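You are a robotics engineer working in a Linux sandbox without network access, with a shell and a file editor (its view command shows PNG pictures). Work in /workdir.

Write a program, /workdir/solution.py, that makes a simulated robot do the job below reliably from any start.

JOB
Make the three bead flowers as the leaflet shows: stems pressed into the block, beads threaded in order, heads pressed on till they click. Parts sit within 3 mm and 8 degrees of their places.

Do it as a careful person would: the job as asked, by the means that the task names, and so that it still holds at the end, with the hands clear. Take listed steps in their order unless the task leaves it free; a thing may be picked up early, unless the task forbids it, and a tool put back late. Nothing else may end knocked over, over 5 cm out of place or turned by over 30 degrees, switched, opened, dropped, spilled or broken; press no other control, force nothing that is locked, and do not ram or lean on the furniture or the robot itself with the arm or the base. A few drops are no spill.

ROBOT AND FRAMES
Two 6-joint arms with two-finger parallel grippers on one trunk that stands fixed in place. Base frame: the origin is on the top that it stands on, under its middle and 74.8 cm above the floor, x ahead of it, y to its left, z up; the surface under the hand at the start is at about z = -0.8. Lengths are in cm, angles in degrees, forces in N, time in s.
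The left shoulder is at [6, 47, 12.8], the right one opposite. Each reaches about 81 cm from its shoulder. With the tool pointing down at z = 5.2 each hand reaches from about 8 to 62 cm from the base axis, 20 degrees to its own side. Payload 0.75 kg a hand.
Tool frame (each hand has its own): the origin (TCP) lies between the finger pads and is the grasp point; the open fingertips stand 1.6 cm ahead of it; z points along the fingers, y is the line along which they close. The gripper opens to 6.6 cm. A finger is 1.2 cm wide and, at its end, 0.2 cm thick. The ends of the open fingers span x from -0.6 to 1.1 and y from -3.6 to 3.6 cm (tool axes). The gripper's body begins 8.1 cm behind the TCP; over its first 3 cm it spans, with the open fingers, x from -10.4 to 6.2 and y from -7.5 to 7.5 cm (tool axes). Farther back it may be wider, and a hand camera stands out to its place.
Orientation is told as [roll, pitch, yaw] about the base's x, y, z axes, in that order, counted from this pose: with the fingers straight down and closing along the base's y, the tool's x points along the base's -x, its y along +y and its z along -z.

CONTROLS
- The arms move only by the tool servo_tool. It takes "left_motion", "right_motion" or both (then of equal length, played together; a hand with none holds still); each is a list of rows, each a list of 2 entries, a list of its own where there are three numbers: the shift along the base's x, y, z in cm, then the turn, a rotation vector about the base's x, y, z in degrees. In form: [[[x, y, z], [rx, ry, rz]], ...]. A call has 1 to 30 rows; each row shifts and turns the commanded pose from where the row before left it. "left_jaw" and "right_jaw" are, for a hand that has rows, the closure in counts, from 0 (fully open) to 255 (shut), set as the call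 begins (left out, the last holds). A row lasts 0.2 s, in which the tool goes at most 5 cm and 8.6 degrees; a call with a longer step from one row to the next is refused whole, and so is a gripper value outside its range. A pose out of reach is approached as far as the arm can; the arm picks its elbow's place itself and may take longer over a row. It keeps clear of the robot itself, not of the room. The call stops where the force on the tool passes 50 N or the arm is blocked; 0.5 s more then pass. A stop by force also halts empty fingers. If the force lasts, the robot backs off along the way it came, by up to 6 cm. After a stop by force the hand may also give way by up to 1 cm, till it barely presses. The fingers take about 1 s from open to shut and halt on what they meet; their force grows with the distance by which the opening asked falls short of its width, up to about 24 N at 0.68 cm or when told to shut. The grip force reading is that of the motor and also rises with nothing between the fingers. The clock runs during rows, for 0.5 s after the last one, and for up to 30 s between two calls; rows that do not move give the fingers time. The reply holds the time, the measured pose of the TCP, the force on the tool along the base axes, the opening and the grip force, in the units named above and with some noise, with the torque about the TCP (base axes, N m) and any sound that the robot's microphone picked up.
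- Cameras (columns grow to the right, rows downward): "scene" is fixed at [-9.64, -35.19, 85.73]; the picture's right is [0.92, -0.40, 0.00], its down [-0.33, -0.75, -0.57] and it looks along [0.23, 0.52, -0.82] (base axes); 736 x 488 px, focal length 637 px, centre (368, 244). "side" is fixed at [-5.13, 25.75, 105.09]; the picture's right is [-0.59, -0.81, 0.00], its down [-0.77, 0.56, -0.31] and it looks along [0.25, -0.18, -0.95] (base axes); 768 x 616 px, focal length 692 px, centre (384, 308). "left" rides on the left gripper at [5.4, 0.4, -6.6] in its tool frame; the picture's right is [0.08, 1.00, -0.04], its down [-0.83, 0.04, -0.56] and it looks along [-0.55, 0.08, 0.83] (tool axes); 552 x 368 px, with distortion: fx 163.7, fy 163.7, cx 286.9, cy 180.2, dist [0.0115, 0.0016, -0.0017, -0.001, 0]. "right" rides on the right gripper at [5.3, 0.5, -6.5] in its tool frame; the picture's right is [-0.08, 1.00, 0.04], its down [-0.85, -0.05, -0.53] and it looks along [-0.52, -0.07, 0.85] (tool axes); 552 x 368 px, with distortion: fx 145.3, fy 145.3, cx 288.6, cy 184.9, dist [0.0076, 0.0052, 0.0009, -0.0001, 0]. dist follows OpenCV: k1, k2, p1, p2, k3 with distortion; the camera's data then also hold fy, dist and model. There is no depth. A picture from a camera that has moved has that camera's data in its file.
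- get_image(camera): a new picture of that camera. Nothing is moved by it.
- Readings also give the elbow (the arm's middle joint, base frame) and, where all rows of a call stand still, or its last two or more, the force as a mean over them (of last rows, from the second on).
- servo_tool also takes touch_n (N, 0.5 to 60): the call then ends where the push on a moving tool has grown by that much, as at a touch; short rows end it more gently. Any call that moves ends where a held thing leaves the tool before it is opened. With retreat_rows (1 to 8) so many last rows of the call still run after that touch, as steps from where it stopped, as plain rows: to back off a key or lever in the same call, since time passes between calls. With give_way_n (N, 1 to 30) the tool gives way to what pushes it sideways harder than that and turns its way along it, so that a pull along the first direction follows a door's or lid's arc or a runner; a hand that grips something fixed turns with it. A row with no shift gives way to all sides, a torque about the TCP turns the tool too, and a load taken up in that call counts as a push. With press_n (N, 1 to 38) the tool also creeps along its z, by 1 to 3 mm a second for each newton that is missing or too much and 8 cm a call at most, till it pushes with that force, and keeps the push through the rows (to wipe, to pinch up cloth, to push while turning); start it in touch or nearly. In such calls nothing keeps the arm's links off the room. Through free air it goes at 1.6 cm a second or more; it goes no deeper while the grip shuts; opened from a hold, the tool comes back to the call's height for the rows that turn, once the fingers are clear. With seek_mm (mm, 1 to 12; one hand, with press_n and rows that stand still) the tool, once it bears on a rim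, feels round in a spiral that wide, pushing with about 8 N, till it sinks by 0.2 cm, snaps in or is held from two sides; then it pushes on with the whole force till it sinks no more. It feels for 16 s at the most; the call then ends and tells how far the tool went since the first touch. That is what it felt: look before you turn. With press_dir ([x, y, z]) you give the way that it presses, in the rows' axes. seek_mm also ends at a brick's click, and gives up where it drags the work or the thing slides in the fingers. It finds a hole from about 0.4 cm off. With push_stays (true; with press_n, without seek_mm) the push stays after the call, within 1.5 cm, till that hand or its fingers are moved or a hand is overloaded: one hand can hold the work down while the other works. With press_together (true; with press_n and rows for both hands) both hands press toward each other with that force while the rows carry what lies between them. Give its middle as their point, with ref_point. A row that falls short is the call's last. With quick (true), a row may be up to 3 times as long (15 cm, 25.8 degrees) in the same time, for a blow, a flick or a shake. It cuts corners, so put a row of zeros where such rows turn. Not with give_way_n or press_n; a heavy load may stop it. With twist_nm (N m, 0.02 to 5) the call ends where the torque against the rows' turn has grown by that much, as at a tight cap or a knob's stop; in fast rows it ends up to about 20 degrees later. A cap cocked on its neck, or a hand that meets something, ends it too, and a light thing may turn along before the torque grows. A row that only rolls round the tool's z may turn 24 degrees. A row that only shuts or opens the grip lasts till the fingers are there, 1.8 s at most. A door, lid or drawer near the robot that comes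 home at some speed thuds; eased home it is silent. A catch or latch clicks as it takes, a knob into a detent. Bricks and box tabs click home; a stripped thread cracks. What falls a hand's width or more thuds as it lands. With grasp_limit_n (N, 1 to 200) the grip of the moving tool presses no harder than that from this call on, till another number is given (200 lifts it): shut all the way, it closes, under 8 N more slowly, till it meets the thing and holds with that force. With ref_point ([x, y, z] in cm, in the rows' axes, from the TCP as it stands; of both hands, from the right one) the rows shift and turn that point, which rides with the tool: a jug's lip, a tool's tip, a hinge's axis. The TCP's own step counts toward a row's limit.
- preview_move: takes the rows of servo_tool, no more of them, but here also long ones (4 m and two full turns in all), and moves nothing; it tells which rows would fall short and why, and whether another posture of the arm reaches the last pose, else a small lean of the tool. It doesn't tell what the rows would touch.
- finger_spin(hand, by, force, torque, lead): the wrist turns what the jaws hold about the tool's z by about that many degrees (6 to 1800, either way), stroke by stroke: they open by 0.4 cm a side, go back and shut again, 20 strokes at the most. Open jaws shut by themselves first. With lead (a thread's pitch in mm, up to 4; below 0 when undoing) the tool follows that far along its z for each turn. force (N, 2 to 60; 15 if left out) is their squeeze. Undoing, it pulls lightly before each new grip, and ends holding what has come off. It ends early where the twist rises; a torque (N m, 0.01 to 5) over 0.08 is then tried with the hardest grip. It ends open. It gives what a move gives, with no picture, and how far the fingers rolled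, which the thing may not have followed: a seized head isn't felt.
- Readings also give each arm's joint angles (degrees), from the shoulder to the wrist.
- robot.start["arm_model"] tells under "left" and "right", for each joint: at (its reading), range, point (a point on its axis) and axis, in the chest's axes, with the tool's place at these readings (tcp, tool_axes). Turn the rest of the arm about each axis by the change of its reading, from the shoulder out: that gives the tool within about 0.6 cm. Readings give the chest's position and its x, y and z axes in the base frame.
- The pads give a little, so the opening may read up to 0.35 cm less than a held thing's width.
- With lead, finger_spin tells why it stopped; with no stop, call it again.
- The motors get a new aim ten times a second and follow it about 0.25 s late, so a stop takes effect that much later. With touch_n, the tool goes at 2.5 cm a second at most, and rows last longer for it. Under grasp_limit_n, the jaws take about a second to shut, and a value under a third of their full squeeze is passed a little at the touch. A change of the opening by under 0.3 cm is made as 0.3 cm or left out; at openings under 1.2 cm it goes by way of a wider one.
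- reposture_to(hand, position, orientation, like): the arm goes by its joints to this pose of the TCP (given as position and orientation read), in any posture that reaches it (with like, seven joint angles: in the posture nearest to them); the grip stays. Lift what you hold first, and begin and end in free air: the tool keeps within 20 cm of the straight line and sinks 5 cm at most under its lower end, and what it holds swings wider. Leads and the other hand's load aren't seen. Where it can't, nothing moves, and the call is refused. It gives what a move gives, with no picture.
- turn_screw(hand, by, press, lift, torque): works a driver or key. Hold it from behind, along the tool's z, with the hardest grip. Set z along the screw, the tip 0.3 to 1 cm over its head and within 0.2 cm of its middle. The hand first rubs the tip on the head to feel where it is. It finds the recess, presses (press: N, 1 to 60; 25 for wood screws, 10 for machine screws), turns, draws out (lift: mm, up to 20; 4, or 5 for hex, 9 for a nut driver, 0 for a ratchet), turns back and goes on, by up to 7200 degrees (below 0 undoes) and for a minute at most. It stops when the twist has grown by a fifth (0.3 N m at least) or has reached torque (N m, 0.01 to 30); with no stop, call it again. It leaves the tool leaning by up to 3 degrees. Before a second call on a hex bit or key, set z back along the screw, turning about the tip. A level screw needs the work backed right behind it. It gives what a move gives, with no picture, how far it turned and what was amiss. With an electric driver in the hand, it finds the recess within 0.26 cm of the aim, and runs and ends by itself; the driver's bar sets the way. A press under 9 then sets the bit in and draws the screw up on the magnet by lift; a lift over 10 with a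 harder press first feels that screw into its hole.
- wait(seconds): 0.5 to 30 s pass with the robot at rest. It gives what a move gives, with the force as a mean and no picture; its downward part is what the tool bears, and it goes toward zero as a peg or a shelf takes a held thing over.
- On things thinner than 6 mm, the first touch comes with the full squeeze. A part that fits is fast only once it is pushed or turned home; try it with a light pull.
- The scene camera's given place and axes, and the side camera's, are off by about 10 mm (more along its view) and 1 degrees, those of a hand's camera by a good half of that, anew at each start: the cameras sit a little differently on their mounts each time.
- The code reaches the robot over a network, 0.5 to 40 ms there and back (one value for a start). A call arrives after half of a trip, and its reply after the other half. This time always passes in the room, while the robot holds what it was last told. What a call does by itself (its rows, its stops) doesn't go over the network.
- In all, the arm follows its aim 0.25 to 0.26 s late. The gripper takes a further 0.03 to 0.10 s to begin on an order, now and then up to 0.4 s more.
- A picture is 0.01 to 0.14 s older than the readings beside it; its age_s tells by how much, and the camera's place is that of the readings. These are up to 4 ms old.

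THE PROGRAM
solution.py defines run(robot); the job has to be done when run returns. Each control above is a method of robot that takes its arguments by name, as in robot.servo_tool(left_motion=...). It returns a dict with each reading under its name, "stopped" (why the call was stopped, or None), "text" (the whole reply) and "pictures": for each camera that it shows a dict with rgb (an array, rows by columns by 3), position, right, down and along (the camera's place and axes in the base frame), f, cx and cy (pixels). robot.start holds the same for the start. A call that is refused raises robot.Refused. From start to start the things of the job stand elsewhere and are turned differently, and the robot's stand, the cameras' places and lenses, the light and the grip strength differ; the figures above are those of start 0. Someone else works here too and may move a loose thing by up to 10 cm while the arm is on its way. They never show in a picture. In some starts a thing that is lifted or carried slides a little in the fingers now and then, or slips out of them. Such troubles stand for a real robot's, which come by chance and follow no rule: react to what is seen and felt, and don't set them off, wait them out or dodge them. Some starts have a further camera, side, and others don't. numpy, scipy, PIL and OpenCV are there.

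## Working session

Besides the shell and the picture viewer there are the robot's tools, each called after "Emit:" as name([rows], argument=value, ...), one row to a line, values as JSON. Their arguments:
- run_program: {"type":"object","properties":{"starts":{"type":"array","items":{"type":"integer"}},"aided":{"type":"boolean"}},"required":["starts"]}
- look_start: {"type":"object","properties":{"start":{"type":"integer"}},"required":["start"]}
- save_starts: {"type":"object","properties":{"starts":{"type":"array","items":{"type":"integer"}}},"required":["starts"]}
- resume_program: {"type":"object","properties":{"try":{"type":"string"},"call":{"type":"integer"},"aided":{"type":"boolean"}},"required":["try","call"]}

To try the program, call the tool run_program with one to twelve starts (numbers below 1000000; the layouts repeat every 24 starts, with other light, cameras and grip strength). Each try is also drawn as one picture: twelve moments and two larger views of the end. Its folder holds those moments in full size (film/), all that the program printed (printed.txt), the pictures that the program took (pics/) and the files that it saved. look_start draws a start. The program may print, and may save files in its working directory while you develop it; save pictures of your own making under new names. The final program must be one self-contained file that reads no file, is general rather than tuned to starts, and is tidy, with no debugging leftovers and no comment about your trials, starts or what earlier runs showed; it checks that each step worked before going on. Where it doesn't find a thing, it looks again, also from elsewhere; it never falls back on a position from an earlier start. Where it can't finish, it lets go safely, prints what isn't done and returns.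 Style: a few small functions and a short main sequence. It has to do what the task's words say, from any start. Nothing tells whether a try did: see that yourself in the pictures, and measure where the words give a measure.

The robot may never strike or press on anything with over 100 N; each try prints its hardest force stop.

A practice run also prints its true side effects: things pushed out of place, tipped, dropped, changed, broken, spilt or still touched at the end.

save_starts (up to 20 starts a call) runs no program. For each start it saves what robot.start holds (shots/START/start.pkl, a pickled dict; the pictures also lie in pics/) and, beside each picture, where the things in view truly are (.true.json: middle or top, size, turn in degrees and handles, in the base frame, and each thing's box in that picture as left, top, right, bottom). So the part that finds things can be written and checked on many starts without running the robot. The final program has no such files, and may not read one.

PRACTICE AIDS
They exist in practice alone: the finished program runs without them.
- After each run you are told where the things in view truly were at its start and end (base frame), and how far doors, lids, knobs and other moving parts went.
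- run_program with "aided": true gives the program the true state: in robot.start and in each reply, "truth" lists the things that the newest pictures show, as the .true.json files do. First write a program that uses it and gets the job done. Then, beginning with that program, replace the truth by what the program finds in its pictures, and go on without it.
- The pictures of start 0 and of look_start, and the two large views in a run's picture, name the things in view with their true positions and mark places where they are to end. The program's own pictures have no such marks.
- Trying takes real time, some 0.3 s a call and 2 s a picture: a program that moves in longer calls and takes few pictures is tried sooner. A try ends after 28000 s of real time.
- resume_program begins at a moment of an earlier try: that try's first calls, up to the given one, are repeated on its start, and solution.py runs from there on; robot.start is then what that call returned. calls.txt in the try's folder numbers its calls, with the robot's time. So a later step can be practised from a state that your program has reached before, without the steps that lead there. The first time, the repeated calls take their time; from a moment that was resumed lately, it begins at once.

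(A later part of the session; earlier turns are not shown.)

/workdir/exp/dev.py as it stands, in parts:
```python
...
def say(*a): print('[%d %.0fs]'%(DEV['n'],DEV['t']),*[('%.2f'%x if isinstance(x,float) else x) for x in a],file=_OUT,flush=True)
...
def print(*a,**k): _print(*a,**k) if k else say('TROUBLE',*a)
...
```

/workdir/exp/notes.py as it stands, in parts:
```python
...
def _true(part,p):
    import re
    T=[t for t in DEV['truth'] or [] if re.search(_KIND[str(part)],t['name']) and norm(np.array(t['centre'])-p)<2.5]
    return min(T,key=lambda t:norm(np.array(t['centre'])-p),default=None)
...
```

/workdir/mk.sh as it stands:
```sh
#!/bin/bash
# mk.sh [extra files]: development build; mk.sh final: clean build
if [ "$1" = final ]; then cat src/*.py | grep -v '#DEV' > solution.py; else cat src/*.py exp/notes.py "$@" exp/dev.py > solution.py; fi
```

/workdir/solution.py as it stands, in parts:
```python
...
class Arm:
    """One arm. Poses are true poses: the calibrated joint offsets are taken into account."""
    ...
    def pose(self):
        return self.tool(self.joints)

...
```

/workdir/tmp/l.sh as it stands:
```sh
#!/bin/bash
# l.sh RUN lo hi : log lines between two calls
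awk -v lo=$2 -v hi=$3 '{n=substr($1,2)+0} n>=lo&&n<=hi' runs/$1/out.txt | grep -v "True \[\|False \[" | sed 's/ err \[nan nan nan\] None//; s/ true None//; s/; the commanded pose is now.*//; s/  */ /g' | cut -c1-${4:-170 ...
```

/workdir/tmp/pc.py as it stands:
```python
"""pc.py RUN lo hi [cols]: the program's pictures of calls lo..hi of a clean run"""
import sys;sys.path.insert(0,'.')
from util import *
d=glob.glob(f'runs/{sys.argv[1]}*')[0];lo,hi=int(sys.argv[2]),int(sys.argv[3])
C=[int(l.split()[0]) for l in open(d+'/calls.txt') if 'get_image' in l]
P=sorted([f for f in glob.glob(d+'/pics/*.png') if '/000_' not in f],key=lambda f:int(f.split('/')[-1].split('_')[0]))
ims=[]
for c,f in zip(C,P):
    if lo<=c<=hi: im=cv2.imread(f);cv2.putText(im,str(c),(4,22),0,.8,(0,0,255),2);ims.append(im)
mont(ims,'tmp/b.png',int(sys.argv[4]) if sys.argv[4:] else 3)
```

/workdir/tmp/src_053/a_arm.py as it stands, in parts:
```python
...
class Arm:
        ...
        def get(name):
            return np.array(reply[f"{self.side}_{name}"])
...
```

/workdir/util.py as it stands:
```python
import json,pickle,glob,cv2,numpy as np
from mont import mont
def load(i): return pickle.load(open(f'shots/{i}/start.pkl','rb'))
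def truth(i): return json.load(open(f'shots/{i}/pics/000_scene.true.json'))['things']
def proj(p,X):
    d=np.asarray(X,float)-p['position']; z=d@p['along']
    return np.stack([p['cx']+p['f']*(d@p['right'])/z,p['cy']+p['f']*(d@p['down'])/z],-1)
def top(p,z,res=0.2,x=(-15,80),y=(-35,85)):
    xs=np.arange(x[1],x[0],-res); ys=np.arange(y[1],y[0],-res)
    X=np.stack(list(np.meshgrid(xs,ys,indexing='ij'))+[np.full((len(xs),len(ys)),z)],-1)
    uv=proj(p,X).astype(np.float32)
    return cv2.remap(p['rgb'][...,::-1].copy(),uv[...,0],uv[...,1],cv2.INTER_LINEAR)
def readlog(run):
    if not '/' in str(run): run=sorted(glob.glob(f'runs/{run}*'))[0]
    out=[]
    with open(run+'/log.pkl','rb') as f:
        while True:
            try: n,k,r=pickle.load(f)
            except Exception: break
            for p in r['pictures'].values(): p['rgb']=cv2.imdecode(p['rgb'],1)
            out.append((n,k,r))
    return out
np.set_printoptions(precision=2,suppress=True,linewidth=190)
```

```bash
cd /workdir && cat src/d_parts.py src/g_plan.py
```

```text
# ---------------------------------------------------------------- the kit

STEMS = {"yellow": (9.07, 3), "green": (13.7, 5), "orange": (12.55, 4)}   # length, and beads that fit on it
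BEADS = {"green": ("round", 3), "purple": ("cube", 2), "teal": ("barrel", 1), "pink": ("round", 2),
         "orange": ("disc", 2), "yellow": ("barrel", 1), "white": ("round", 1)}
BLOCK, RING_SPACING, STEM_DEPTH, HEAD_DEPTH = np.array([22, 8, 3.2]), 7.0, 2.2, 1.2


@dataclass(eq=False)
class Part:
    """A part of the kit. Its frame lies in the middle of its foot, with z up along its hole."""
    sort: str
    colour: str
    pieces: list
    waist: float            # height at which it is gripped
    leans: tuple = (0,)     # leans at which it can rest, the usual one first
    sides: int = 0          # faces or petals; 0 for a round part
    pose: Pose = None       # None while its place is unknown

    def __post_init__(self):
        self.points = np.concatenate([piece.points for piece in self.pieces])
        self.radius, self.height = norm(flat(self.points)).max(), self.points[:, 2].max()

    def __str__(self):
        return f"{self.colour} {self.sort}"

    @property
    def middle(self):
        return self.pose(self.waist * Z)

    @property
    def base(self):
        """The place on the ground under its middle."""
        return flat(self.middle) + Z * self.pose(self.points)[:, 2].min()

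    @property
    def upright(self):
        return angle(self.pose.axis, Z) < 20

    @property
    def solid(self):
        half = np.array([self.radius, self.radius, self.height / 2])
        return Solid(self.pose * Pose(half * Z), half, self.radius)

    @property
    def spins(self):
        """Turns about its hole that cover all the ways it can look."""
        return np.arange(3) * 120 / self.sides if self.sides else [0]

    @property
    def flipped(self):
        return self.at(self.pose * Pose(Z * self.height, DOWN))

    def laid(self, place, rotation):
        """The part as it touches the ground with its middle over a place."""
        foot = place - flat(rotation[:, 2]) * self.waist - Z * np.min(self.points @ rotation[2])
        return self.at(Pose(foot, rotation))

    def resting(self, place, leans):
        """The ways in which the part can rest at a place with some leans."""
        yaws = np.arange(0, 360, 15 if self.sort == "stem" else 45)
        return [self.laid(place, turn(Z * yaw) @ turn(Y * lean) @ turn(Z * 180 / (self.sides or 0.5)))
                for lean in leans for yaw in (yaws if lean % 180 else self.spins)]

    def at(self, pose):
        return replace(self, pose=pose)

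    def scaled(self, scale):
        pieces = [replace(piece, points=scale * piece.points) for piece in self.pieces]
        return replace(self, pieces=pieces, waist=scale * self.waist)


def bead(colour, form):
    radius, end, half, *leans = {"round": (1.2, 0.62, 1.03, 47, 76), "disc": (1.5, 1.4, 0.57),
                                 "barrel": (0.98, 0.74, 1.3, 83), "cube": (1.38, 1.38, 1.0, 90)}[form]
    profile = [(np.sqrt(radius**2 - (radius**2 - end**2) * t * t), half * (1 + t)) for t in np.linspace(-1, 1, 7)]
    sides = 4 if form == "cube" else 0
    holes = [Piece(lathe([(0.43, half + way * half)], 16), None, way * Z) for way in (1, -1)]
    return Part("bead", colour, [Piece(lathe(profile, sides or 24), colour)] + holes, half, (0, *leans), sides)


def blossom(colour, petals, spread, width, low, high):
    plate = [lathe([(width, low), (width, high)], 16) + spread * way for way in circle(petals)]
    plate.append(lathe([(spread, low), (spread, high)]))
    eye = lathe([(0.78, high), (0.73, high + 0.28), (0.4, high + 0.43), (0, high + 0.48)])
    pieces = on_socket([Piece(points, colour) for points in plate] + [Piece(eye, "yellow", Z)])
    return Part("head", colour, pieces, (low + high) / 2, (0, 49, 90, 180), petals)


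def rod(colour, radius, low, high):
    profile = [(radius - 0.1, low), (radius, low + 0.4), (radius, high - 0.1), (radius - 0.05, high)]
    return Piece(lathe(profile, 16), colour)


def on_socket(pieces):
    return [Piece(lathe([(0.98, 0), (0.92, 1.45)]), "green"), *pieces, Piece(lathe([(0.98, 0)]), "green", -Z)]


def kit():
    cup = lathe([(0.9, 1.45), (1.25, 1.7), (1.53, 2.2), (1.65, 3), (1.56, 3.75), (1.38, 4.62)])
    parts = [Part("stem", colour, [rod(colour.replace("green", "olive"), 0.28, 0, length)], length - 2, (90, 72))
             for colour, (length, _) in STEMS.items()]
    parts += [Part("head", "red", on_socket([Piece(cup, "red")]), 3.0, (78, 0, 180)),
              blossom("blue", 5, 1.3, 0.97, 1.45, 2.4), blossom("white", 9, 1.77, 0.51, 1.4, 2.25)]
    return parts + [bead(colour, form) for colour, (form, count) in BEADS.items() for _ in range(count)]


def ring(colour, scale):
    """A coloured ring on the block and the hole in it."""
    return [Piece(1.8 * scale * circle(32), colour, Z), Piece(0.41 * scale * circle(16), None, Z)]


def nudged(pose, x, pivot):
    """A pose shifted by x[:3] and turned by x[3:] about a point of its own."""
    return Pose(pose(pivot) + x[:3], turn(x[3:6]) @ pose.R) * Pose(-pivot)


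def share(counts):
    """The share of some outlines that lies on edges."""
    return counts[0].sum() / (counts[1].sum() + 8)


def measure(views, part, reach, spread):
    """The pose of a part that lies within reach of where it is thought to be, and how well its pieces show there.

    spread tells by how much it may be shifted along x, y, z and tipped about x, y.
    """
    def model(x):
        return list(itertools.product([nudged(part.pose, x, part.waist * Z)], part.pieces))
    x, counts = fit(views, model, [*spread, 15 if part.sides or not part.upright else 0.01], reach)
    return nudged(part.pose, x, part.waist * Z), counts


def certainty(part, counts):
    """How well a part shows: the mean share of its outlines of each colour, and of its holes, that lies on edges.

    Holes that are out of sight count as a faint match. Details do not make up for a main outline that is missing.
    """
    colours = np.array([piece.colour or "" for piece in part.pieces])
    groups = [counts[:, colours == colour] for colour in set(colours) if colour]
    main = max(groups, key=lambda group: group[1].sum())
    shares = [share(group) for group in groups if group[1].sum() > 0.08 * counts[1].sum()] or [0]
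    hits, points = counts[:, colours == ""].sum(1)
    return min(np.mean(shares + [(hits + 6) / (points + 20)] * ("" in colours)), 2 * share(main))


def surest(found):
    return max(found, key=lambda item: item[1])


def locate(views, part, reach, rise=0.3):
    """The pose of a part that may be off by reach and rise, and how certain it is."""
    lean = 0.5 if part.upright else 2
    if part.sort == "stem" and part.upright:   # its lower end is hidden in a hole
        part, lean = replace(part, pieces=[rod(part.pieces[0].colour, part.radius, 4.2, part.height)]), 1.5
    pose, counts = measure(views, part, reach, [reach, reach, rise, lean, lean])
    return pose, certainty(part, counts)


# ---------------------------------------------------------------- free space

# Balls (x, y, z, radius) that cover the links, the hand and one finger.
UPPER_ARM_BALLS = np.array([[0, 0, 18, 3], [0, 0, 24, 3], [0, 0, 30, 4.5], [6, -2.5, 30, 3.5], [6, 2.5, 30, 3.5]])
FOREARM_BALLS = lattice([0], [0], np.arange(4, 30, 3.6), [3.5])
HAND_BALLS = np.r_[lattice([-1.9, 0.8], np.linspace(-5.7, 5.7, 5), [-8.6], [2.4]),
                   lattice([0], [0], [-13, -16.5, -20], [4]),
                   [[6, 0.4, -7.4, 1.7], [4.5, 0, -10.5, 1.8], [-8.7, 0, -11.5, 3.7], [-5, 0, -14, 2.8]]]
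FINGER_BALLS = np.array([[0.3 + side * spread, y, z, radius] for side in (-1, 1) for spread, y, z, radius in
                         [(0.3, 0.1, 1.3, 0.3), (0.4, 0.3, 0.3, 0.45), (0.6, 0.6, -1.2, 0.75),
                          (1.1, 1.2, -3.2, 1.5), (1.4, 1.3, -5.5, 1.7)]])
LEAST_ROOM = -0.4   # the balls are that much larger than what they cover


def post(place, radius, half_height, lean=0.0):
    return Solid(Pose(place, turn(Y * lean)), np.array([radius, radius, half_height]), radius)


def robot_solids(arms):
    """The trunk and the arms' bases."""
    solids = [post(0 * Z, 5.5, 4), post(0 * Z, 4.2, 10), post(8 * Z, 3, 60, -19)]
    for foot in (flat(arm.shoulder) for arm in arms):
        solids += [Solid(Pose(foot - 6 * X), np.array([16.5, 10.5, 1])), post(foot, 8.5, 8.5), post(foot, 6.7, 19)]
    return solids


def balls(arm, q, gap, load=None):
    """Middles and radii of balls that cover an arm and the part that it holds."""
    upper, fore, _, tool = arm.links(q)
    finger = FINGER_BALLS + [0, gap / 2, 0, 0]
    hand = np.r_[HAND_BALLS, finger, finger * [1, -1, 1, 1]]
    groups = [(upper, UPPER_ARM_BALLS), (fore, FOREARM_BALLS), (tool, hand)]
    if load:
        heights = np.arange(min(load.radius, load.height / 2), load.height, 1.5)
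        groups.append((tool * load.pose, lattice([0], [0], heights, [load.radius])))
    placed = np.concatenate([np.c_[frame(group[:, :3]), group[:, 3]] for frame, group in groups])
    return placed[:, :3], placed[:, 3]


def leeway(arm, q, gap):
    """How far a hand stays outside the zone round its arm's base that the robot does not let it enter."""
    middles, radii = balls(arm, q - arm.offsets, gap)
    return np.min(post(flat(arm.shoulder), 11.5, 8.5).distance(middles) - radii + 0.5 * (radii > 2))


def stacked(solids):
    """Many solids as one, whose distance has a row for each."""
    p, rotations, half, rounding = map(np.array, zip(*[(s.pose.p, s.pose.R, s.half, s.rounding) for s in solids]))
    return Solid(Pose(p[:, None], rotations), half[:, None], rounding[:, None])


class Room:
    """The free space round all things but one part."""

    def __init__(self, scene, arms, part=None, extra=()):
        fixed = robot_solids(arms) + scene.stands + scene.leaflet.sheets + scene.walls
        self.solids = stacked([*fixed, *scene.solids(but=part), *extra])
        self.clutter, self.table = stacked(scene.clutter + scene.walls), scene.table

    def clearance(self, arm, q, gap, load=None, height=-2):
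        """How far an arm stays from all things, and from a height over the table."""
        middles, radii = balls(arm, q, gap, load)
        return min(np.min(self.solids.distance(middles) - radii), np.min(middles[:, 2] - radii) - self.table - height)

    def spare(self, arm, q, gap, height=-2):
        """How much room an arm has in passing, with what it holds."""
        return min(self.clearance(arm, q, gap, arm.load, height), leeway(arm, q, gap) + 0.3)

    def crowds(self, arm, pose):
        return self.spare(arm, arm.joints_for(pose), FULL_GAP) < 2

    def allows(self, arm, poses):
        """Whether the tool can go straight through some poses with room to spare."""
        least = min(self.spare(arm, arm.goal, arm.gap) - 0.3, 1)
        path = [q for a, b in zip(poses, poses[1:]) for q in arm.postures(a, b, 2)][:-1]
        return all(q is not None and self.spare(arm, q, arm.gap) > least for q in path)

    def cost(self, arm, pose, rise, gap):
        """How awkward it is to come straight down onto a pose; infinite if it can't be done."""
        postures = []
        for height in np.linspace(0, rise, 3):
            postures.append(arm.joints_for(pose + height * Z, 6))
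            if postures[-1] is None:
                return np.inf
        middles, radii = balls(arm, postures[0], gap)
        lows = middles[:, 2] - radii - self.table
        room = min(lows[radii > 1].min() + 0.3, *(self.clearance(arm, q, gap) for q in postures))
        if room < LEAST_ROOM:
            return np.inf
        clutter = np.min(self.clutter.distance(middles[lows < 3]) - radii[lows < 3], initial=0.5)
        _, _, elbow, roll, _, spin = postures[-1]
        strain = (max(65 - elbow, 0) / 20) ** 2 + (max(elbow - 150, 0) / 15) ** 2 + (roll / 45) ** 2 + (spin / 150) ** 2
        barred = 10 * max(1.2 - leeway(arm, postures[0], gap), 0) ** 2
        return strain + barred + 1.5 / np.clip(room, 0.05, 2) + 60 * max(-room, 0) + 3 * (0.5 - clutter)

    def route(self, arm, goal, gap):
        """Postures by which an arm gets to a goal: the shortest way that leaves room."""
        def room(a, b):
            count = int(np.sum(abs(a - b) * [1, 1, 0.8, 0.3, 0.5, 0.2]) / 2) + 2
            return min(self.spare(arm, q, gap, 2) for q in np.linspace(a, b, count))

        def ways_out(q):
            tool = arm.tool(q)
            inward = unit(flat(arm.shoulder - tool.p))
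            lifts = [arm.joints_for(tool + shift) for shift in (4 * Z, 8 * Z, 13 * Z, 18 * Z, 10 * inward + 7 * Z)]
            ways = [[q]] + [[q, lift] for lift in lifts if lift is not None]
            ways += [way + [np.array([q[0], 2, 78, 0, 100, q[5]])] for way in ways]
            return [(min(map(room, way, way[1:] or way)), way) for way in ways]

        starts, ends = ways_out(arm.goal), ways_out(goal)
        wanted = min(2, starts[0][0] - 0.1, ends[0][0] - 0.1)
        routes = [(min(a, b), out[-1], back[-1], out + back[::-1]) for a, out in starts for b, back in ends]
        best = (-np.inf, None)
        for most, a, b, route in sorted(routes, key=lambda item: np.sum(5 + norm(np.diff(item[3], axis=0)[:, :3]))):
            if best[0] < min(most, wanted):
                best = max(best, (min(most, room(a, b)), route[1:]), key=lambda item: item[0])
        if best[0] < min(wanted, 0):
            raise Failed(f"no free way for the {arm.side} arm")
        return best[1]


# ---------------------------------------------------------------- planning grasps

PAD = np.array([0.3, 0, FINGERTIP])   # the middle between the fingers' ends
HOVER = 6.0                           # height from which a part is approached
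EASY, HARD = 6.0, 25.0                # costs above which one detour, and a second one, are considered
# Tilts at which the hand can see and push. The red head's cup hides its socket unless the hand leans.
MOUNT_TILTS = {"stem": (-25, 35), "bead": (-56, 56), "head": (-35, 35), "red head": (15, 35)}


@dataclass
class Move:
    """An arm carries a part from the tool pose grasp to the tool pose target; held is its pose in the tool's frame."""
    cost: float = np.inf
    arm: Arm = None
    held: Pose = None
    grasp: Pose = None
    target: Pose = None
    mounts: bool = False


def cheapest(moves):
    return min(moves, key=lambda move: move.cost, default=Move())


def opening(part, held):
    return min(2 * abs(held(part.points)[:, 1]).max() + 1.7, FULL_GAP)


def grasp_pose(part, yaw, tilt):
    """The fingers reach a little beyond the part's middle. They touch the ground only for a lying stem."""
    tool = tool_pose(part.middle, yaw, tilt)
    spare = (part.middle - part.base)[2] - (-0.25 if part.sort == "stem" else 0.35) - 0.5 * abs(tool.R[2, 0])
    return tool * Pose(Z * min(0.45 if part.sort == "bead" else 0.75, spare / -tool.axis[2]) - PAD)


def grasps(part):
    """Lists of tool poses that hold a part alike."""
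    tilts = range(-30, 41, 10) if part.upright else [-45, *range(-40, 41, 10), 45, 50]
    if abs(part.pose.axis[2]) > 0.9:
        yaws = heading(part.pose.R[:, 0]) + (45 + 90 * np.arange(4) if part.sides == 4 else
                                             90 + np.arange(0, 360, 180 / (part.sides or 12)))
        return [[grasp_pose(part, yaw, tilt) for yaw in yaws] for tilt in tilts]
    yaws = heading(part.pose.axis) + np.arange(0, 360, 180 if part.sort != "bead" else 90 if part.sides else 45)
    return [[grasp_pose(part, yaw, tilt)] for yaw in yaws for tilt in tilts]


def aligned(tool, held, goal):
    """The tool pose, turned as little as can be, that puts a held part's foot and axis onto those of a goal."""
    rotation = swing((tool * held).axis, goal.axis) @ tool.R
    return Pose(goal.p - rotation @ held.p, rotation)


class Planner:
    """Finds the next move for one part. It shuns the tool poses of moves that failed."""

    def __init__(self, scene, arms, part, failed=(), extra=()):
        self.scene, self.arms, self.part, self.flower = scene, arms, part, scene.flower_of(part)
        self.room, self.due = Room(scene, arms, part, extra), part is scene.to_do[0]
        self.shunned = [pose for move in failed for pose in (move.grasp, move.target) if pose]
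        self.held = [Move(0, arm, arm.load.pose, arm.pose) for arm in arms if arm.load]

    def cost(self, arm, pose, rise, gap, usual_tilt):
        repeats = sum(norm(pose.p - other.p) < 3 and norm(turn_between(pose.R, other.R)) < 35 for other in self.shunned)
        return self.room.cost(arm, pose, rise, gap) + (angle(pose.axis, -Z) / usual_tilt) ** 2 + 5 * repeats**2

    def holds(self, part):
        """Each arm's cheapest grasp for each way to hold a part. A bead may go either way up."""
        ends = [part, part.flipped] if part.sort == "bead" and not part.upright else [part]
        moves = []
        for end in ends:
            for arm, poses in itertools.product(self.arms, grasps(end)):
                gap = opening(end, poses[0].inv * end.pose)
                moves.append(cheapest(Move(self.cost(arm, pose, HOVER, gap, 18), arm, pose.inv * end.pose, pose)
                                      for pose in poses))
        return sorted(moves, key=lambda move: move.cost)

    def first_holds(self):
        """The holds of the part where it is. In a tight corner it may be taken askew, so that the fingers turn it."""
        part, holds = self.part, self.holds(self.part)
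        for yaw in (20, -20, 35, -35) if holds[0].cost > HARD else ():
            turned = part.at(nudged(part.pose, np.r_[0, 0, 0, Z * yaw], Z * part.waist))
            holds += [replace(hold, cost=hold.cost + abs(yaw) / 2) for hold in self.holds(turned)]
        return holds

    def carry(self, holds, goals, rise=HOVER):
        """The cheapest way to bring the part to one of some poses."""
        best = Move()
        for hold in holds:
            gap = opening(self.part, hold.held)
            for target in (goal * hold.held.inv for goal in goals if hold.cost < best.cost):
                cost = hold.cost + self.cost(hold.arm, target, rise, gap, 25)
                best = cheapest([best, replace(hold, cost=cost, target=target)])
        return best

    def stand(self, holds, place, rise=HOVER):
        return self.carry(holds, [Pose(place, turn(Z * yaw)) for yaw in np.arange(0.0, 360, 20)], rise)

    def mount(self, holds):
        flower, (least, most) = self.flower, MOUNT_TILTS.get(str(self.part), MOUNT_TILTS[self.part.sort])
        holds = [hold for hold in holds if least < heading(-hold.held.axis[[2, 0]]) < most]
        return replace(self.stand(holds, flower.foot(Z * (flower.mouth - flower.depth)), flower.depth + 4), mounts=True)

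    def press(self):
        """The cheapest way to set shut fingertips on top of the flower."""
        top = max((part.pose(Z * part.height) for part in self.flower.parts[:self.flower.done]), key=Z.dot) + 0.4 * Z
        tools = [tool_pose(top, yaw, tilt) * Pose(-PAD) for yaw, tilt in lattice(range(0, 360, 20), [-15, 0, 10, 20])]
        return cheapest(Move(self.cost(arm, tool, 4, 0, 10), arm, target=tool) for arm in self.arms for tool in tools)

    def spots(self, start):
        """Free places on the table that the arms nearest to a start and to the flower reach well."""
        places = lattice(np.arange(8, 50, 1.5), np.arange(-18, 50, 1.5), [self.scene.table + 1])
        free = np.minimum(self.room.solids.distance(places).min(0), self.room.clutter.distance(places).min(0) + 1)
        score = np.minimum(free, 7) - 0.02 * norm(places - start) - 100 * (free < self.part.radius + 1.5)
        for end in (start, self.flower.foot.p):
            arm = min(self.arms, key=lambda arm: norm(arm.shoulder - end))
            score -= 0.6 * np.maximum(abs(norm(flat(places - arm.shoulder)) - 39) - 11, 0)
        for _ in range(4):
            place = places[np.argmax(score)]
            if score.max() > -50:
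                yield place - Z
            score[norm(places - place) < 7] = -100

    def with_outlook(self, move, part, best):
        """The better of the best move so far and one that leaves the part lying so, counting the cost of going on."""
        if move.cost >= best.cost:
            return best
        holds = self.holds(part)
        if not self.due:
            then = holds[0]
        elif part.upright:
            then = self.mount(holds)
        else:
            then = self.stand(holds, self.scene.ground(part.middle))
        return cheapest([best, replace(move, cost=move.cost + then.cost)])

    def fetch(self):
        """Mounts the part if that is due and easy; else stands it on a better spot or lays it another way round."""
        holds = self.held or self.first_holds()
        part, stem = self.part.at(self.part.pose or holds[0].grasp * holds[0].held), self.part.sort == "stem"
        best = self.mount(holds) if stem or (self.due and part.upright and not self.held) else Move()
        spots = list(self.spots(part.middle)) if best.cost >= (np.inf if stem else EASY) else []
        moves = [self.stand(holds, spot) for spot in spots]
        direct = cheapest([best, *moves]).cost
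        detour = self.turn_over(part, holds, spots) if direct > HARD and not part.upright else Move()
        for move, spot in zip(moves, spots):
            best = self.with_outlook(move, part.at(Pose(spot)), best)
        return detour if detour.cost < direct else best

    def turn_over(self, part, holds, spots):
        """Lays a part down another way round. A stem is laid flat; a head that lies on its face is set on its edge."""
        best, ways = Move(), [(holds, part.pose.R)]
        if part.sort == "stem":
            ways = [(holds, swing(part.pose.axis, flat(part.pose.axis)) @ part.pose.R)]
        elif part.pose.axis[2] < -0.7:
            ways = [([hold], turn(tip * hold.grasp.R[:, 1]) @ part.pose.R) for hold in holds for tip in (90, -90)]
        for (some, rotation), spot, yaw in itertools.product(ways, spots, np.arange(0.0, 360, 45)):
            laid = part.laid(spot, turn(Z * yaw) @ rotation)
            best = self.with_outlook(self.carry(some, [laid.pose]), laid, best)
        return best

    def lay_aside(self):
        move = cheapest(self.stand(self.held, spot) for spot in self.spots(self.flower.foot.p))
        if move.cost == np.inf:
            raise Failed(f"no room for the {self.part}")
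        return move

    def next_move(self):
        return self.press() if self.due and not self.flower.firm else self.fetch()


def hemmed_in(scene, arms, part):
    """Whether the flowers, once they stand, will be much in the way to a loose part."""
    flowers = [post(flower.foot.p, 2, flower.parts[0].height) for flower in scene.flowers]
    now, later = (Planner(scene, arms, part, extra=extra).holds(part)[0].cost for extra in ([], flowers))
    return later > now + EASY
```

```bash
cd /workdir && cat > exp/e_swing.py <<'E'


_line=Arm.line;WATCH=[0]
def _tell(arm):
    arm.robot.get_image(camera='scene');T=DEV['truth'];b=[t for t in T if 'block' in t['name']];p=arm.load
    t=p and _true(p,(arm.pose*p.pose)(Z*p.height/2));r=DEV['last']
    say('      W',[(x['centre'],x['yaw'],x['tilt'],x['foot_top_z']) for x in b],t and (t['centre'],t['yaw'],t['tilt']),'z',arm.pose.p[2],'push',arm.push,'gap',arm.gap)
def line(arm,pose,step=3.0):
    _line(arm,pose,step)
    if WATCH[0]: _tell(arm)
Arm.line=line
_probe=Arm.probe
def probe(arm,pose,depth):
    WATCH[0]=arm.load.sort=='bead'
    return _probe(arm,pose,depth)
Arm.probe=probe
_mount=mount
def mount(*a):
    _mount(*a)
    if WATCH[0]: raise KeyError('enough')
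E
./mk.sh exp/e_swing.py
```

```text
(no output)
```

Emit:
run_program(starts=[318], aided=true)

```text
start 318: the program ran to its end; ended at 286 s after 272 calls; force stops 0; side effects: none; picture: runs/054_start318/film.png
truly, at the start (base frame, cm): flower block middle [29.5, 16.5, 1.3], turned 162.0 degrees; round bead middle [56.2, 38.2, 0.7], turned -53.0 degrees; disc bead middle [11.9, 1.0, 0.3], turned 31.0 degrees; round bead middle [27.0, 42.1, 0.7], turned -93.0 degrees; cube bead middle [31.3, -15.0, 0.7], turned 156.0 degrees; round bead middle [35.9, -6.4, 0.7], turned 144.0 degrees; barrel bead middle [11.1, 35.0, 1.0], turned 50.0 degrees; disc bead middle [19.8, 32.8, 0.3], turned -178.0 degrees; round bead middle [19.0, -7.5, 0.7], turned -146.0 degrees; barrel bead middle [26.1, 1.8, 1.0], turned -36.0 degrees; round bead middle [10.5, -4.1, 0.7], turned -2.0 degrees; cube bead middle [42.7, -12.7, 0.7], turned 79.0 degrees; round bead middle [34.2, -10.9, 0.7], turned -171.0 degrees; short stem middle [31.4, 54.6, 5.0], turned 105.0 degrees; forget-me-not head middle [43.7, 27.2, 1.2], turned -10.0 degrees; long stem middle [37.2, 52.6, 7.5], turned -108.0 degrees
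truly, at the end (base frame, cm): flower block middle [29.5, 16.5, 1.3], turned 162.0 degrees; round bead middle [36.5, 14.2, 4.1], turned -154.0 degrees; disc bead middle [11.9, 1.0, 0.3], turned 31.0 degrees; round bead middle [27.0, 42.1, 0.7], turned -93.0 degrees; cube bead middle [31.3, -15.0, 0.7], turned 156.0 degrees; round bead middle [35.9, -6.4, 0.7], turned 144.0 degrees; barrel bead middle [11.1, 35.0, 1.0], turned 50.0 degrees; disc bead middle [19.8, 32.8, 0.3], turned -178.0 degrees; round bead middle [19.0, -7.5, 0.7], turned -146.0 degrees; barrel bead middle [26.1, 1.8, 1.0], turned -36.0 degrees; round bead middle [10.5, -4.1, 0.7], turned -2.0 degrees; cube bead middle [42.7, -12.7, 0.7], turned 79.0 degrees; round bead middle [34.2, -10.9, 0.7], turned -171.0 degrees; short stem middle [36.5, 14.2, 5.5], turned 125.0 degrees; forget-me-not head middle [43.7, 27.2, 1.2], turned -10.0 degrees; long stem middle [29.5, 16.5, 7.9], turned -107.0 degrees
```

```bash
cd /workdir && sh tmp/l.sh 054_start318 225 400 200
```

```text
[229 257s] grip miss [-0.03 -0.04 -0.14] gap 2.30 2.55 push 2.10 err [-0.44 -0.1 0.1 ] 0
[238 266s] hold 3 mid [-0.06 -0.07 0.07] turn [1.1 0.9 0. ] cert 0.62 err [-0.47 -0.29 -0.06] 0
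[238 266s] column [-0.04 -0.03 0.07] lean [ 0.4 -0.2] share 0.84 [0.9 1. 0.8] err [-0.48 -0.14 -0.07] 0
[244 271s] OVER (0, 0) col [-0.01 0. ] miss [0.05 0.05 0.38] true [0.08 0.07 0.39]
[246 273s] W [([29.5, 16.5, 1.3], 162.0, 0, [-0.4, 3.0])] ([36.5, 14.2, 11.5], -153.0, 1) z 12.42 push 2.00 gap 2.30
[248 274s] W [([29.5, 16.5, 1.3], 162.0, 0, [-0.4, 3.0])] ([36.5, 14.2, 11.1], -153.0, 1) z 12.08 push 2.00 gap 2.30
[250 274s] W [([29.5, 16.5, 1.3], 162.0, 0, [-0.4, 3.0])] ([36.5, 14.2, 10.8], -153.0, 1) z 11.75 push 1.80 gap 2.30
[252 275s] W [([29.5, 16.5, 1.3], 162.0, 0, [-0.4, 3.0])] ([36.5, 14.2, 10.6], -153.0, 1) z 11.49 push 2.50 gap 2.30
[254 276s] W [([29.5, 16.5, 1.3], 162.0, 0, [-0.4, 3.0])] ([36.5, 14.2, 10.3], -153.0, 1) z 11.21 push 1.60 gap 2.30
[256 277s] W [([29.5, 16.5, 1.3], 162.0, 0, [-0.4, 3.0])] ([36.5, 14.2, 9.9], -153.0, 1) z 10.83 push 2.10 gap 2.30
[258 278s] W [([29.5, 16.5, 1.3], 162.0, 0, [-0.4, 3.0])] ([36.5, 14.1, 9.7], -153.0, 1) z 10.57 push 1.40 gap 2.30
[258 278s] probe -0.01/0 -0.34/0 -0.68/-0 -0.94/0 -1.22/-0 -1.60/0 -1.86/-1
[260 278s] W [([29.5, 16.5, 1.3], 162.0, 0, [-0.4, 3.0])] ([36.5, 14.1, 8.8], -153.0, 1) z 9.72 push 2.20 gap 2.30
[260 278s] in [ 0.03 -0.04 0.08] push 2.20 gap 2.30 err [-0.48 -0.12 -0.17] 1 ([29.5, 16.5, 1.3], 162.0, 0)
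[263 282s] W [([29.5, 16.5, 1.3], 162.0, 0, [-0.4, 3.0])] None z 16.00 push -2.40 gap 4.39
[265 282s] W [([29.5, 16.5, 1.3], 162.0, 0, [-0.4, 3.0])] None z 16.35 push -1.40 gap 4.39
[268 284s] W [([29.5, 16.5, 1.3], 162.0, 0, [-0.4, 3.0])] None z 16.10 push 2.10 gap 4.39
[271 286s] W [([29.5, 16.5, 1.3], 162.0, 0, [-0.4, 3.0])] None z 16.21 push 0.50 gap 4.39
[272 286s] sits 3 moved [-0. -0.02 0.06] lean 0.44 cert 0.81 err [-0.48 -0.15 0. ] 0
[272 286s] CRASH "solution.py", line 1923, in run
[272 286s] real time 301.10 cpu 35.54
```

```bash
cd /workdir && cat > solution.py <<'E'
def run(robot):
    s=robot.start
    print({k:v for k,v in s.items() if k.startswith('left_') and 'joint' not in k and 'elbow' not in k},s.get('heard'))
    for c in('left','scene'):
        r=robot.get_image(camera=c)
        print([(t['name'],t['centre'],t['yaw'],t['tilt'],t['foot_top_z']) for t in r['truth'] if 'block' in t['name'] or abs(t['centre'][0]-36.5)+abs(t['centre'][1]-14.2)<4])
E
```

```text
(no output)
```

Emit:
resume_program(try="053_start318", call=266, aided=true)

```text
start 318: the program ran to its end; ended at 293 s after 2 calls; force stops 0; side effects: fl short bead0 is still touched; picture: runs/055_start318/film.png
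truly, at the start (base frame, cm): flower block middle [29.5, 16.5, 1.3], turned 162.0 degrees; round bead middle [56.2, 38.2, 0.7], turned -53.0 degrees; disc bead middle [11.9, 1.0, 0.3], turned 31.0 degrees; round bead middle [27.0, 42.1, 0.7], turned -93.0 degrees; cube bead middle [31.3, -15.0, 0.7], turned 156.0 degrees; round bead middle [35.9, -6.4, 0.7], turned 144.0 degrees; barrel bead middle [11.1, 35.0, 1.0], turned 50.0 degrees; disc bead middle [19.8, 32.8, 0.3], turned -178.0 degrees; round bead middle [19.0, -7.5, 0.7], turned -146.0 degrees; barrel bead middle [26.1, 1.8, 1.0], turned -36.0 degrees; round bead middle [10.5, -4.1, 0.7], turned -2.0 degrees; cube bead middle [42.7, -12.7, 0.7], turned 79.0 degrees; round bead middle [34.2, -10.9, 0.7], turned -171.0 degrees; short stem middle [31.4, 54.6, 5.0], turned 105.0 degrees; forget-me-not head middle [43.7, 27.2, 1.2], turned -10.0 degrees; long stem middle [37.2, 52.6, 7.5], turned -108.0 degrees
truly, at the end (base frame, cm): flower block middle [34.3, 21.4, 1.3], turned 106.0 degrees; round bead middle [36.4, 14.2, 8.8], turned -166.0 degrees; disc bead middle [11.9, 1.0, 0.3], turned 31.0 degrees; round bead middle [21.7, 39.7, 0.7], turned -35.0 degrees; cube bead middle [31.3, -15.0, 0.7], turned 156.0 degrees; round bead middle [35.9, -6.4, 0.7], turned 144.0 degrees; barrel bead middle [11.1, 35.0, 1.0], turned 50.0 degrees; disc bead middle [19.8, 32.8, 0.3], turned -178.0 degrees; round bead middle [19.0, -7.5, 0.7], turned -146.0 degrees; barrel bead middle [26.1, 1.8, 1.0], turned -36.0 degrees; round bead middle [10.5, -4.1, 0.7], turned -2.0 degrees; cube bead middle [42.7, -12.7, 0.7], turned 79.0 degrees; round bead middle [34.2, -10.9, 0.7], turned -171.0 degrees; short stem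 middle [36.4, 14.3, 5.5], turned 69.0 degrees; forget-me-not head middle [43.7, 27.2, 1.2], turned -10.0 degrees; long stem middle [34.3, 21.4, 7.9], turned -163.0 degrees
{'left_position': [36.64, 13.51, 9.83], 'left_orientation': [1.9, -2.8, -47.0], 'left_ft_force': [0.5, 0.8, 3.1], 'left_wrist_torque': [0.04, 0.05, -0.01], 'left_finger_gap': 2.36, 'left_grasp_force': 20.9} None
[('flower block', [34.3, 21.4, 1.3], 106.0, 0, [-0.4, 3.0]), ('round bead', [36.4, 14.2, 8.8], -166.0, 5, [7.6, 10.1]), ('short stem', [36.4, 14.3, 5.5], 69.0, 1, [0.7, 10.3])]
[('flower block', [34.3, 21.4, 1.3], 106.0, 0, [-0.4, 3.0]), ('round bead', [36.4, 14.2, 8.8], -166.0, 5, [7.6, 10.1]), ('short stem', [36.4, 14.3, 5.5], 69.0, 1, [0.7, 10.3])]
```

```bash
cd /workdir; cat solution.py
```

```text
def run(robot):
    s=robot.start
    print({k:v for k,v in s.items() if k.startswith('left_') and 'joint' not in k and 'elbow' not in k},s.get('heard'))
    for c in('left','scene'):
        r=robot.get_image(camera=c)
        print([(t['name'],t['centre'],t['yaw'],t['tilt'],t['foot_top_z']) for t in r['truth'] if 'block' in t['name'] or abs(t['centre'][0]-36.5)+abs(t['centre'][1]-14.2)<4])
```

Emit:
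resume_program(try="053_start318", call=265, aided=true)

```text
start 318: the program ran to its end; ended at 292 s after 2 calls; force stops 0; side effects: fl short bead0 is still touched; picture: runs/056_start318/film.png
truly, at the start (base frame, cm): flower block middle [29.5, 16.5, 1.3], turned 162.0 degrees; round bead middle [56.2, 38.2, 0.7], turned -53.0 degrees; disc bead middle [11.9, 1.0, 0.3], turned 31.0 degrees; round bead middle [27.0, 42.1, 0.7], turned -93.0 degrees; cube bead middle [31.3, -15.0, 0.7], turned 156.0 degrees; round bead middle [35.9, -6.4, 0.7], turned 144.0 degrees; barrel bead middle [11.1, 35.0, 1.0], turned 50.0 degrees; disc bead middle [19.8, 32.8, 0.3], turned -178.0 degrees; round bead middle [19.0, -7.5, 0.7], turned -146.0 degrees; barrel bead middle [26.1, 1.8, 1.0], turned -36.0 degrees; round bead middle [10.5, -4.1, 0.7], turned -2.0 degrees; cube bead middle [42.7, -12.7, 0.7], turned 79.0 degrees; round bead middle [34.2, -10.9, 0.7], turned -171.0 degrees; short stem middle [31.4, 54.6, 5.0], turned 105.0 degrees; forget-me-not head middle [43.7, 27.2, 1.2], turned -10.0 degrees; long stem middle [37.2, 52.6, 7.5], turned -108.0 degrees
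truly, at the end (base frame, cm): flower block middle [34.3, 21.5, 1.3], turned 106.0 degrees; round bead middle [36.4, 14.3, 9.6], turned -166.0 degrees; disc bead middle [11.9, 1.0, 0.3], turned 31.0 degrees; round bead middle [27.0, 42.1, 0.7], turned -93.0 degrees; cube bead middle [31.3, -15.0, 0.7], turned 156.0 degrees; round bead middle [35.9, -6.4, 0.7], turned 144.0 degrees; barrel bead middle [11.1, 35.0, 1.0], turned 50.0 degrees; disc bead middle [19.8, 32.8, 0.3], turned -178.0 degrees; round bead middle [19.0, -7.5, 0.7], turned -146.0 degrees; barrel bead middle [26.1, 1.8, 1.0], turned -36.0 degrees; round bead middle [10.5, -4.1, 0.7], turned -2.0 degrees; cube bead middle [42.7, -12.7, 0.7], turned 79.0 degrees; round bead middle [34.2, -10.9, 0.7], turned -171.0 degrees; short stem middle [36.4, 14.3, 5.5], turned 70.0 degrees; forget-me-not head middle [43.7, 27.2, 1.2], turned -10.0 degrees; long stem middle [34.3, 21.5, 7.9], turned -163.0 degrees
{'left_position': [36.61, 13.55, 10.61], 'left_orientation': [2.1, -2.8, -47.0], 'left_ft_force': [0.6, 0.5, 2.6], 'left_wrist_torque': [0.07, 0.01, -0.02], 'left_finger_gap': 2.36, 'left_grasp_force': 20.9} None
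[('flower block', [34.3, 21.5, 1.3], 106.0, 0, [-0.4, 3.0]), ('round bead', [36.4, 14.3, 9.6], -166.0, 5, [8.4, 10.9]), ('short stem', [36.4, 14.3, 5.5], 70.0, 0, [0.7, 10.3])]
[('flower block', [34.3, 21.5, 1.3], 106.0, 0, [-0.4, 3.0]), ('round bead', [36.4, 14.3, 9.6], -166.0, 5, [8.4, 10.9]), ('short stem', [36.4, 14.3, 5.5], 70.0, 0, [0.7, 10.3])]
```

Emit:
resume_program(try="053_start318", call=262, aided=true)

```text
start 318: the program ran to its end; ended at 290 s after 2 calls; force stops 0; side effects: fl short bead0 is still touched; picture: runs/057_start318/film.png
truly, at the start (base frame, cm): flower block middle [29.5, 16.5, 1.3], turned 162.0 degrees; round bead middle [56.2, 38.2, 0.7], turned -53.0 degrees; disc bead middle [11.9, 1.0, 0.3], turned 31.0 degrees; round bead middle [27.0, 42.1, 0.7], turned -93.0 degrees; cube bead middle [31.3, -15.0, 0.7], turned 156.0 degrees; round bead middle [35.9, -6.4, 0.7], turned 144.0 degrees; barrel bead middle [11.1, 35.0, 1.0], turned 50.0 degrees; disc bead middle [19.8, 32.8, 0.3], turned -178.0 degrees; round bead middle [19.0, -7.5, 0.7], turned -146.0 degrees; barrel bead middle [26.1, 1.8, 1.0], turned -36.0 degrees; round bead middle [10.5, -4.1, 0.7], turned -2.0 degrees; cube bead middle [42.7, -12.7, 0.7], turned 79.0 degrees; round bead middle [34.2, -10.9, 0.7], turned -171.0 degrees; short stem middle [31.4, 54.6, 5.0], turned 105.0 degrees; forget-me-not head middle [43.7, 27.2, 1.2], turned -10.0 degrees; long stem middle [37.2, 52.6, 7.5], turned -108.0 degrees
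truly, at the end (base frame, cm): flower block middle [29.5, 16.5, 1.3], turned 162.0 degrees; round bead middle [36.6, 14.3, 10.6], turned -172.0 degrees; disc bead middle [11.9, 1.0, 0.3], turned 31.0 degrees; round bead middle [27.0, 42.1, 0.7], turned -93.0 degrees; cube bead middle [31.3, -15.0, 0.7], turned 156.0 degrees; round bead middle [35.9, -6.4, 0.7], turned 144.0 degrees; barrel bead middle [11.1, 35.0, 1.0], turned 50.0 degrees; disc bead middle [19.8, 32.8, 0.3], turned -178.0 degrees; round bead middle [19.0, -7.5, 0.7], turned -146.0 degrees; barrel bead middle [26.1, 1.8, 1.0], turned -36.0 degrees; round bead middle [10.5, -4.1, 0.7], turned -2.0 degrees; cube bead middle [42.7, -12.7, 0.7], turned 79.0 degrees; round bead middle [34.2, -10.9, 0.7], turned -171.0 degrees; short stem middle [36.5, 14.2, 5.5], turned 125.0 degrees; forget-me-not head middle [43.7, 27.2, 1.2], turned -10.0 degrees; long stem middle [29.5, 16.5, 7.9], turned -107.0 degrees
{'left_position': [36.75, 13.6, 11.63], 'left_orientation': [2.3, -2.6, -47.0], 'left_ft_force': [0.7, 0.2, 2.3], 'left_wrist_torque': [0.05, 0.02, -0.08], 'left_finger_gap': 2.43, 'left_grasp_force': 20.9} None
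[('flower block', [29.5, 16.5, 1.3], 162.0, 0, [-0.4, 3.0]), ('round bead', [36.6, 14.3, 10.6], -172.0, 1, [9.4, 11.7]), ('short stem', [36.5, 14.2, 5.5], 125.0, 0, [0.7, 10.3])]
[('flower block', [29.5, 16.5, 1.3], 162.0, 0, [-0.4, 3.0]), ('round bead', [36.6, 14.3, 10.6], -172.0, 1, [9.4, 11.7]), ('short stem', [36.5, 14.2, 5.5], 125.0, 0, [0.7, 10.3])]
```

Emit:
resume_program(try="053_start318", call=264, aided=true)

```text
start 318: the program ran to its end; ended at 292 s after 2 calls; force stops 0; side effects: fl short bead0 is still touched; picture: runs/058_start318/film.png
truly, at the start (base frame, cm): flower block middle [29.5, 16.5, 1.3], turned 162.0 degrees; round bead middle [56.2, 38.2, 0.7], turned -53.0 degrees; disc bead middle [11.9, 1.0, 0.3], turned 31.0 degrees; round bead middle [27.0, 42.1, 0.7], turned -93.0 degrees; cube bead middle [31.3, -15.0, 0.7], turned 156.0 degrees; round bead middle [35.9, -6.4, 0.7], turned 144.0 degrees; barrel bead middle [11.1, 35.0, 1.0], turned 50.0 degrees; disc bead middle [19.8, 32.8, 0.3], turned -178.0 degrees; round bead middle [19.0, -7.5, 0.7], turned -146.0 degrees; barrel bead middle [26.1, 1.8, 1.0], turned -36.0 degrees; round bead middle [10.5, -4.1, 0.7], turned -2.0 degrees; cube bead middle [42.7, -12.7, 0.7], turned 79.0 degrees; round bead middle [34.2, -10.9, 0.7], turned -171.0 degrees; short stem middle [31.4, 54.6, 5.0], turned 105.0 degrees; forget-me-not head middle [43.7, 27.2, 1.2], turned -10.0 degrees; long stem middle [37.2, 52.6, 7.5], turned -108.0 degrees
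truly, at the end (base frame, cm): flower block middle [29.8, 17.6, 1.7], turned 161.0 degrees; round bead middle [36.6, 14.4, 9.9], turned -170.0 degrees; disc bead middle [11.9, 1.0, 0.3], turned 31.0 degrees; round bead middle [27.0, 42.1, 0.7], turned -93.0 degrees; cube bead middle [31.3, -15.0, 0.7], turned 156.0 degrees; round bead middle [35.9, -6.4, 0.7], turned 144.0 degrees; barrel bead middle [11.1, 35.0, 1.0], turned 50.0 degrees; disc bead middle [19.8, 32.8, 0.3], turned -178.0 degrees; round bead middle [19.0, -7.5, 0.7], turned -146.0 degrees; barrel bead middle [26.1, 1.8, 1.0], turned -36.0 degrees; round bead middle [10.5, -4.1, 0.7], turned -2.0 degrees; cube bead middle [42.7, -12.7, 0.7], turned 79.0 degrees; round bead middle [34.2, -10.9, 0.7], turned -171.0 degrees; short stem middle [36.7, 14.8, 5.8], turned 124.0 degrees; forget-me-not head middle [43.7, 27.2, 1.2], turned -10.0 degrees; long stem middle [29.6, 17.1, 8.3], turned -109.0 degrees
{'left_position': [36.72, 13.63, 10.97], 'left_orientation': [2.2, -2.6, -46.9], 'left_ft_force': [0.9, 0.0, 2.3], 'left_wrist_torque': [0.04, 0.02, -0.08], 'left_finger_gap': 2.43, 'left_grasp_force': 20.9} None
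[('flower block', [29.5, 16.5, 1.3], 162.0, 0, [-0.4, 3.0]), ('round bead', [36.6, 14.3, 9.9], -172.0, 1, [8.8, 11.0]), ('short stem', [36.5, 14.2, 5.5], 125.0, 0, [0.7, 10.3])]
[('flower block', [29.5, 16.5, 1.3], 162.0, 0, [-0.4, 3.0]), ('round bead', [36.6, 14.3, 9.9], -172.0, 1, [8.8, 11.0]), ('short stem', [36.5, 14.2, 5.5], 125.0, 0, [0.7, 10.3])]
```

Emit:
resume_program(try="053_start318", call=263, aided=true)

```text
start 318: the program ran to its end; ended at 291 s after 2 calls; force stops 0; side effects: fl short bead0 is still touched; picture: runs/059_start318/film.png
truly, at the start (base frame, cm): flower block middle [29.5, 16.5, 1.3], turned 162.0 degrees; round bead middle [56.2, 38.2, 0.7], turned -53.0 degrees; disc bead middle [11.9, 1.0, 0.3], turned 31.0 degrees; round bead middle [27.0, 42.1, 0.7], turned -93.0 degrees; cube bead middle [31.3, -15.0, 0.7], turned 156.0 degrees; round bead middle [35.9, -6.4, 0.7], turned 144.0 degrees; barrel bead middle [11.1, 35.0, 1.0], turned 50.0 degrees; disc bead middle [19.8, 32.8, 0.3], turned -178.0 degrees; round bead middle [19.0, -7.5, 0.7], turned -146.0 degrees; barrel bead middle [26.1, 1.8, 1.0], turned -36.0 degrees; round bead middle [10.5, -4.1, 0.7], turned -2.0 degrees; cube bead middle [42.7, -12.7, 0.7], turned 79.0 degrees; round bead middle [34.2, -10.9, 0.7], turned -171.0 degrees; short stem middle [31.4, 54.6, 5.0], turned 105.0 degrees; forget-me-not head middle [43.7, 27.2, 1.2], turned -10.0 degrees; long stem middle [37.2, 52.6, 7.5], turned -108.0 degrees
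truly, at the end (base frame, cm): flower block middle [29.5, 16.5, 1.3], turned 162.0 degrees; round bead middle [36.6, 14.3, 10.2], turned -172.0 degrees; disc bead middle [11.9, 1.0, 0.3], turned 31.0 degrees; round bead middle [27.0, 42.1, 0.7], turned -93.0 degrees; cube bead middle [31.3, -15.0, 0.7], turned 156.0 degrees; round bead middle [35.9, -6.4, 0.7], turned 144.0 degrees; barrel bead middle [11.1, 35.0, 1.0], turned 50.0 degrees; disc bead middle [19.8, 32.8, 0.3], turned -178.0 degrees; round bead middle [19.0, -7.5, 0.7], turned -146.0 degrees; barrel bead middle [26.1, 1.8, 1.0], turned -36.0 degrees; round bead middle [10.5, -4.1, 0.7], turned -2.0 degrees; cube bead middle [42.7, -12.7, 0.7], turned 79.0 degrees; round bead middle [34.2, -10.9, 0.7], turned -171.0 degrees; short stem middle [36.5, 14.2, 5.5], turned 125.0 degrees; forget-me-not head middle [43.7, 27.2, 1.2], turned -10.0 degrees; long stem middle [29.5, 16.5, 7.9], turned -107.0 degrees
{'left_position': [36.75, 13.59, 11.24], 'left_orientation': [2.2, -2.6, -46.9], 'left_ft_force': [0.7, 0.5, 2.1], 'left_wrist_torque': [0.05, 0.02, -0.08], 'left_finger_gap': 2.43, 'left_grasp_force': 20.9} None
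[('flower block', [29.5, 16.5, 1.3], 162.0, 0, [-0.4, 3.0]), ('round bead', [36.6, 14.3, 10.2], -172.0, 1, [9.0, 11.3]), ('short stem', [36.5, 14.2, 5.5], 125.0, 0, [0.7, 10.3])]
[('flower block', [29.5, 16.5, 1.3], 162.0, 0, [-0.4, 3.0]), ('round bead', [36.6, 14.3, 10.2], -172.0, 1, [9.0, 11.3]), ('short stem', [36.5, 14.2, 5.5], 125.0, 0, [0.7, 10.3])]
```

```bash
cd /workdir && cp tmp/final_053.py solution.py; grep get_image runs/053_start314/calls.txt | awk '$1>55 && $1<520{printf "%s ",$1}'; python tmp/pc.py 053_start314 56 125
```

```text
56 58 60 70 72 74 80 86 88 90 96 102 104 106 112 119 121 123 129 136 138 140 146 153 155 157 163 169 171 173 179 186 188 190 196 202 204 206 212 218 220 222 228 234 236 238 244 251 253 255 257 259 261 263 265 267 269 271 273 275 277 279 282 284 286 288 290 292 294 296 300 302 304 310 317 319 321 327 334 336 338 344 350 352 354 360 366 368 370 376 383 385 387 393 398 400 402 408 415 417 419 425 431 433 435 441 446 448 450 456 462 464 466 472 480 482 484 486 488 490 492 494 496 498 500 502 504 506 508 511 513 515 517 519 
```

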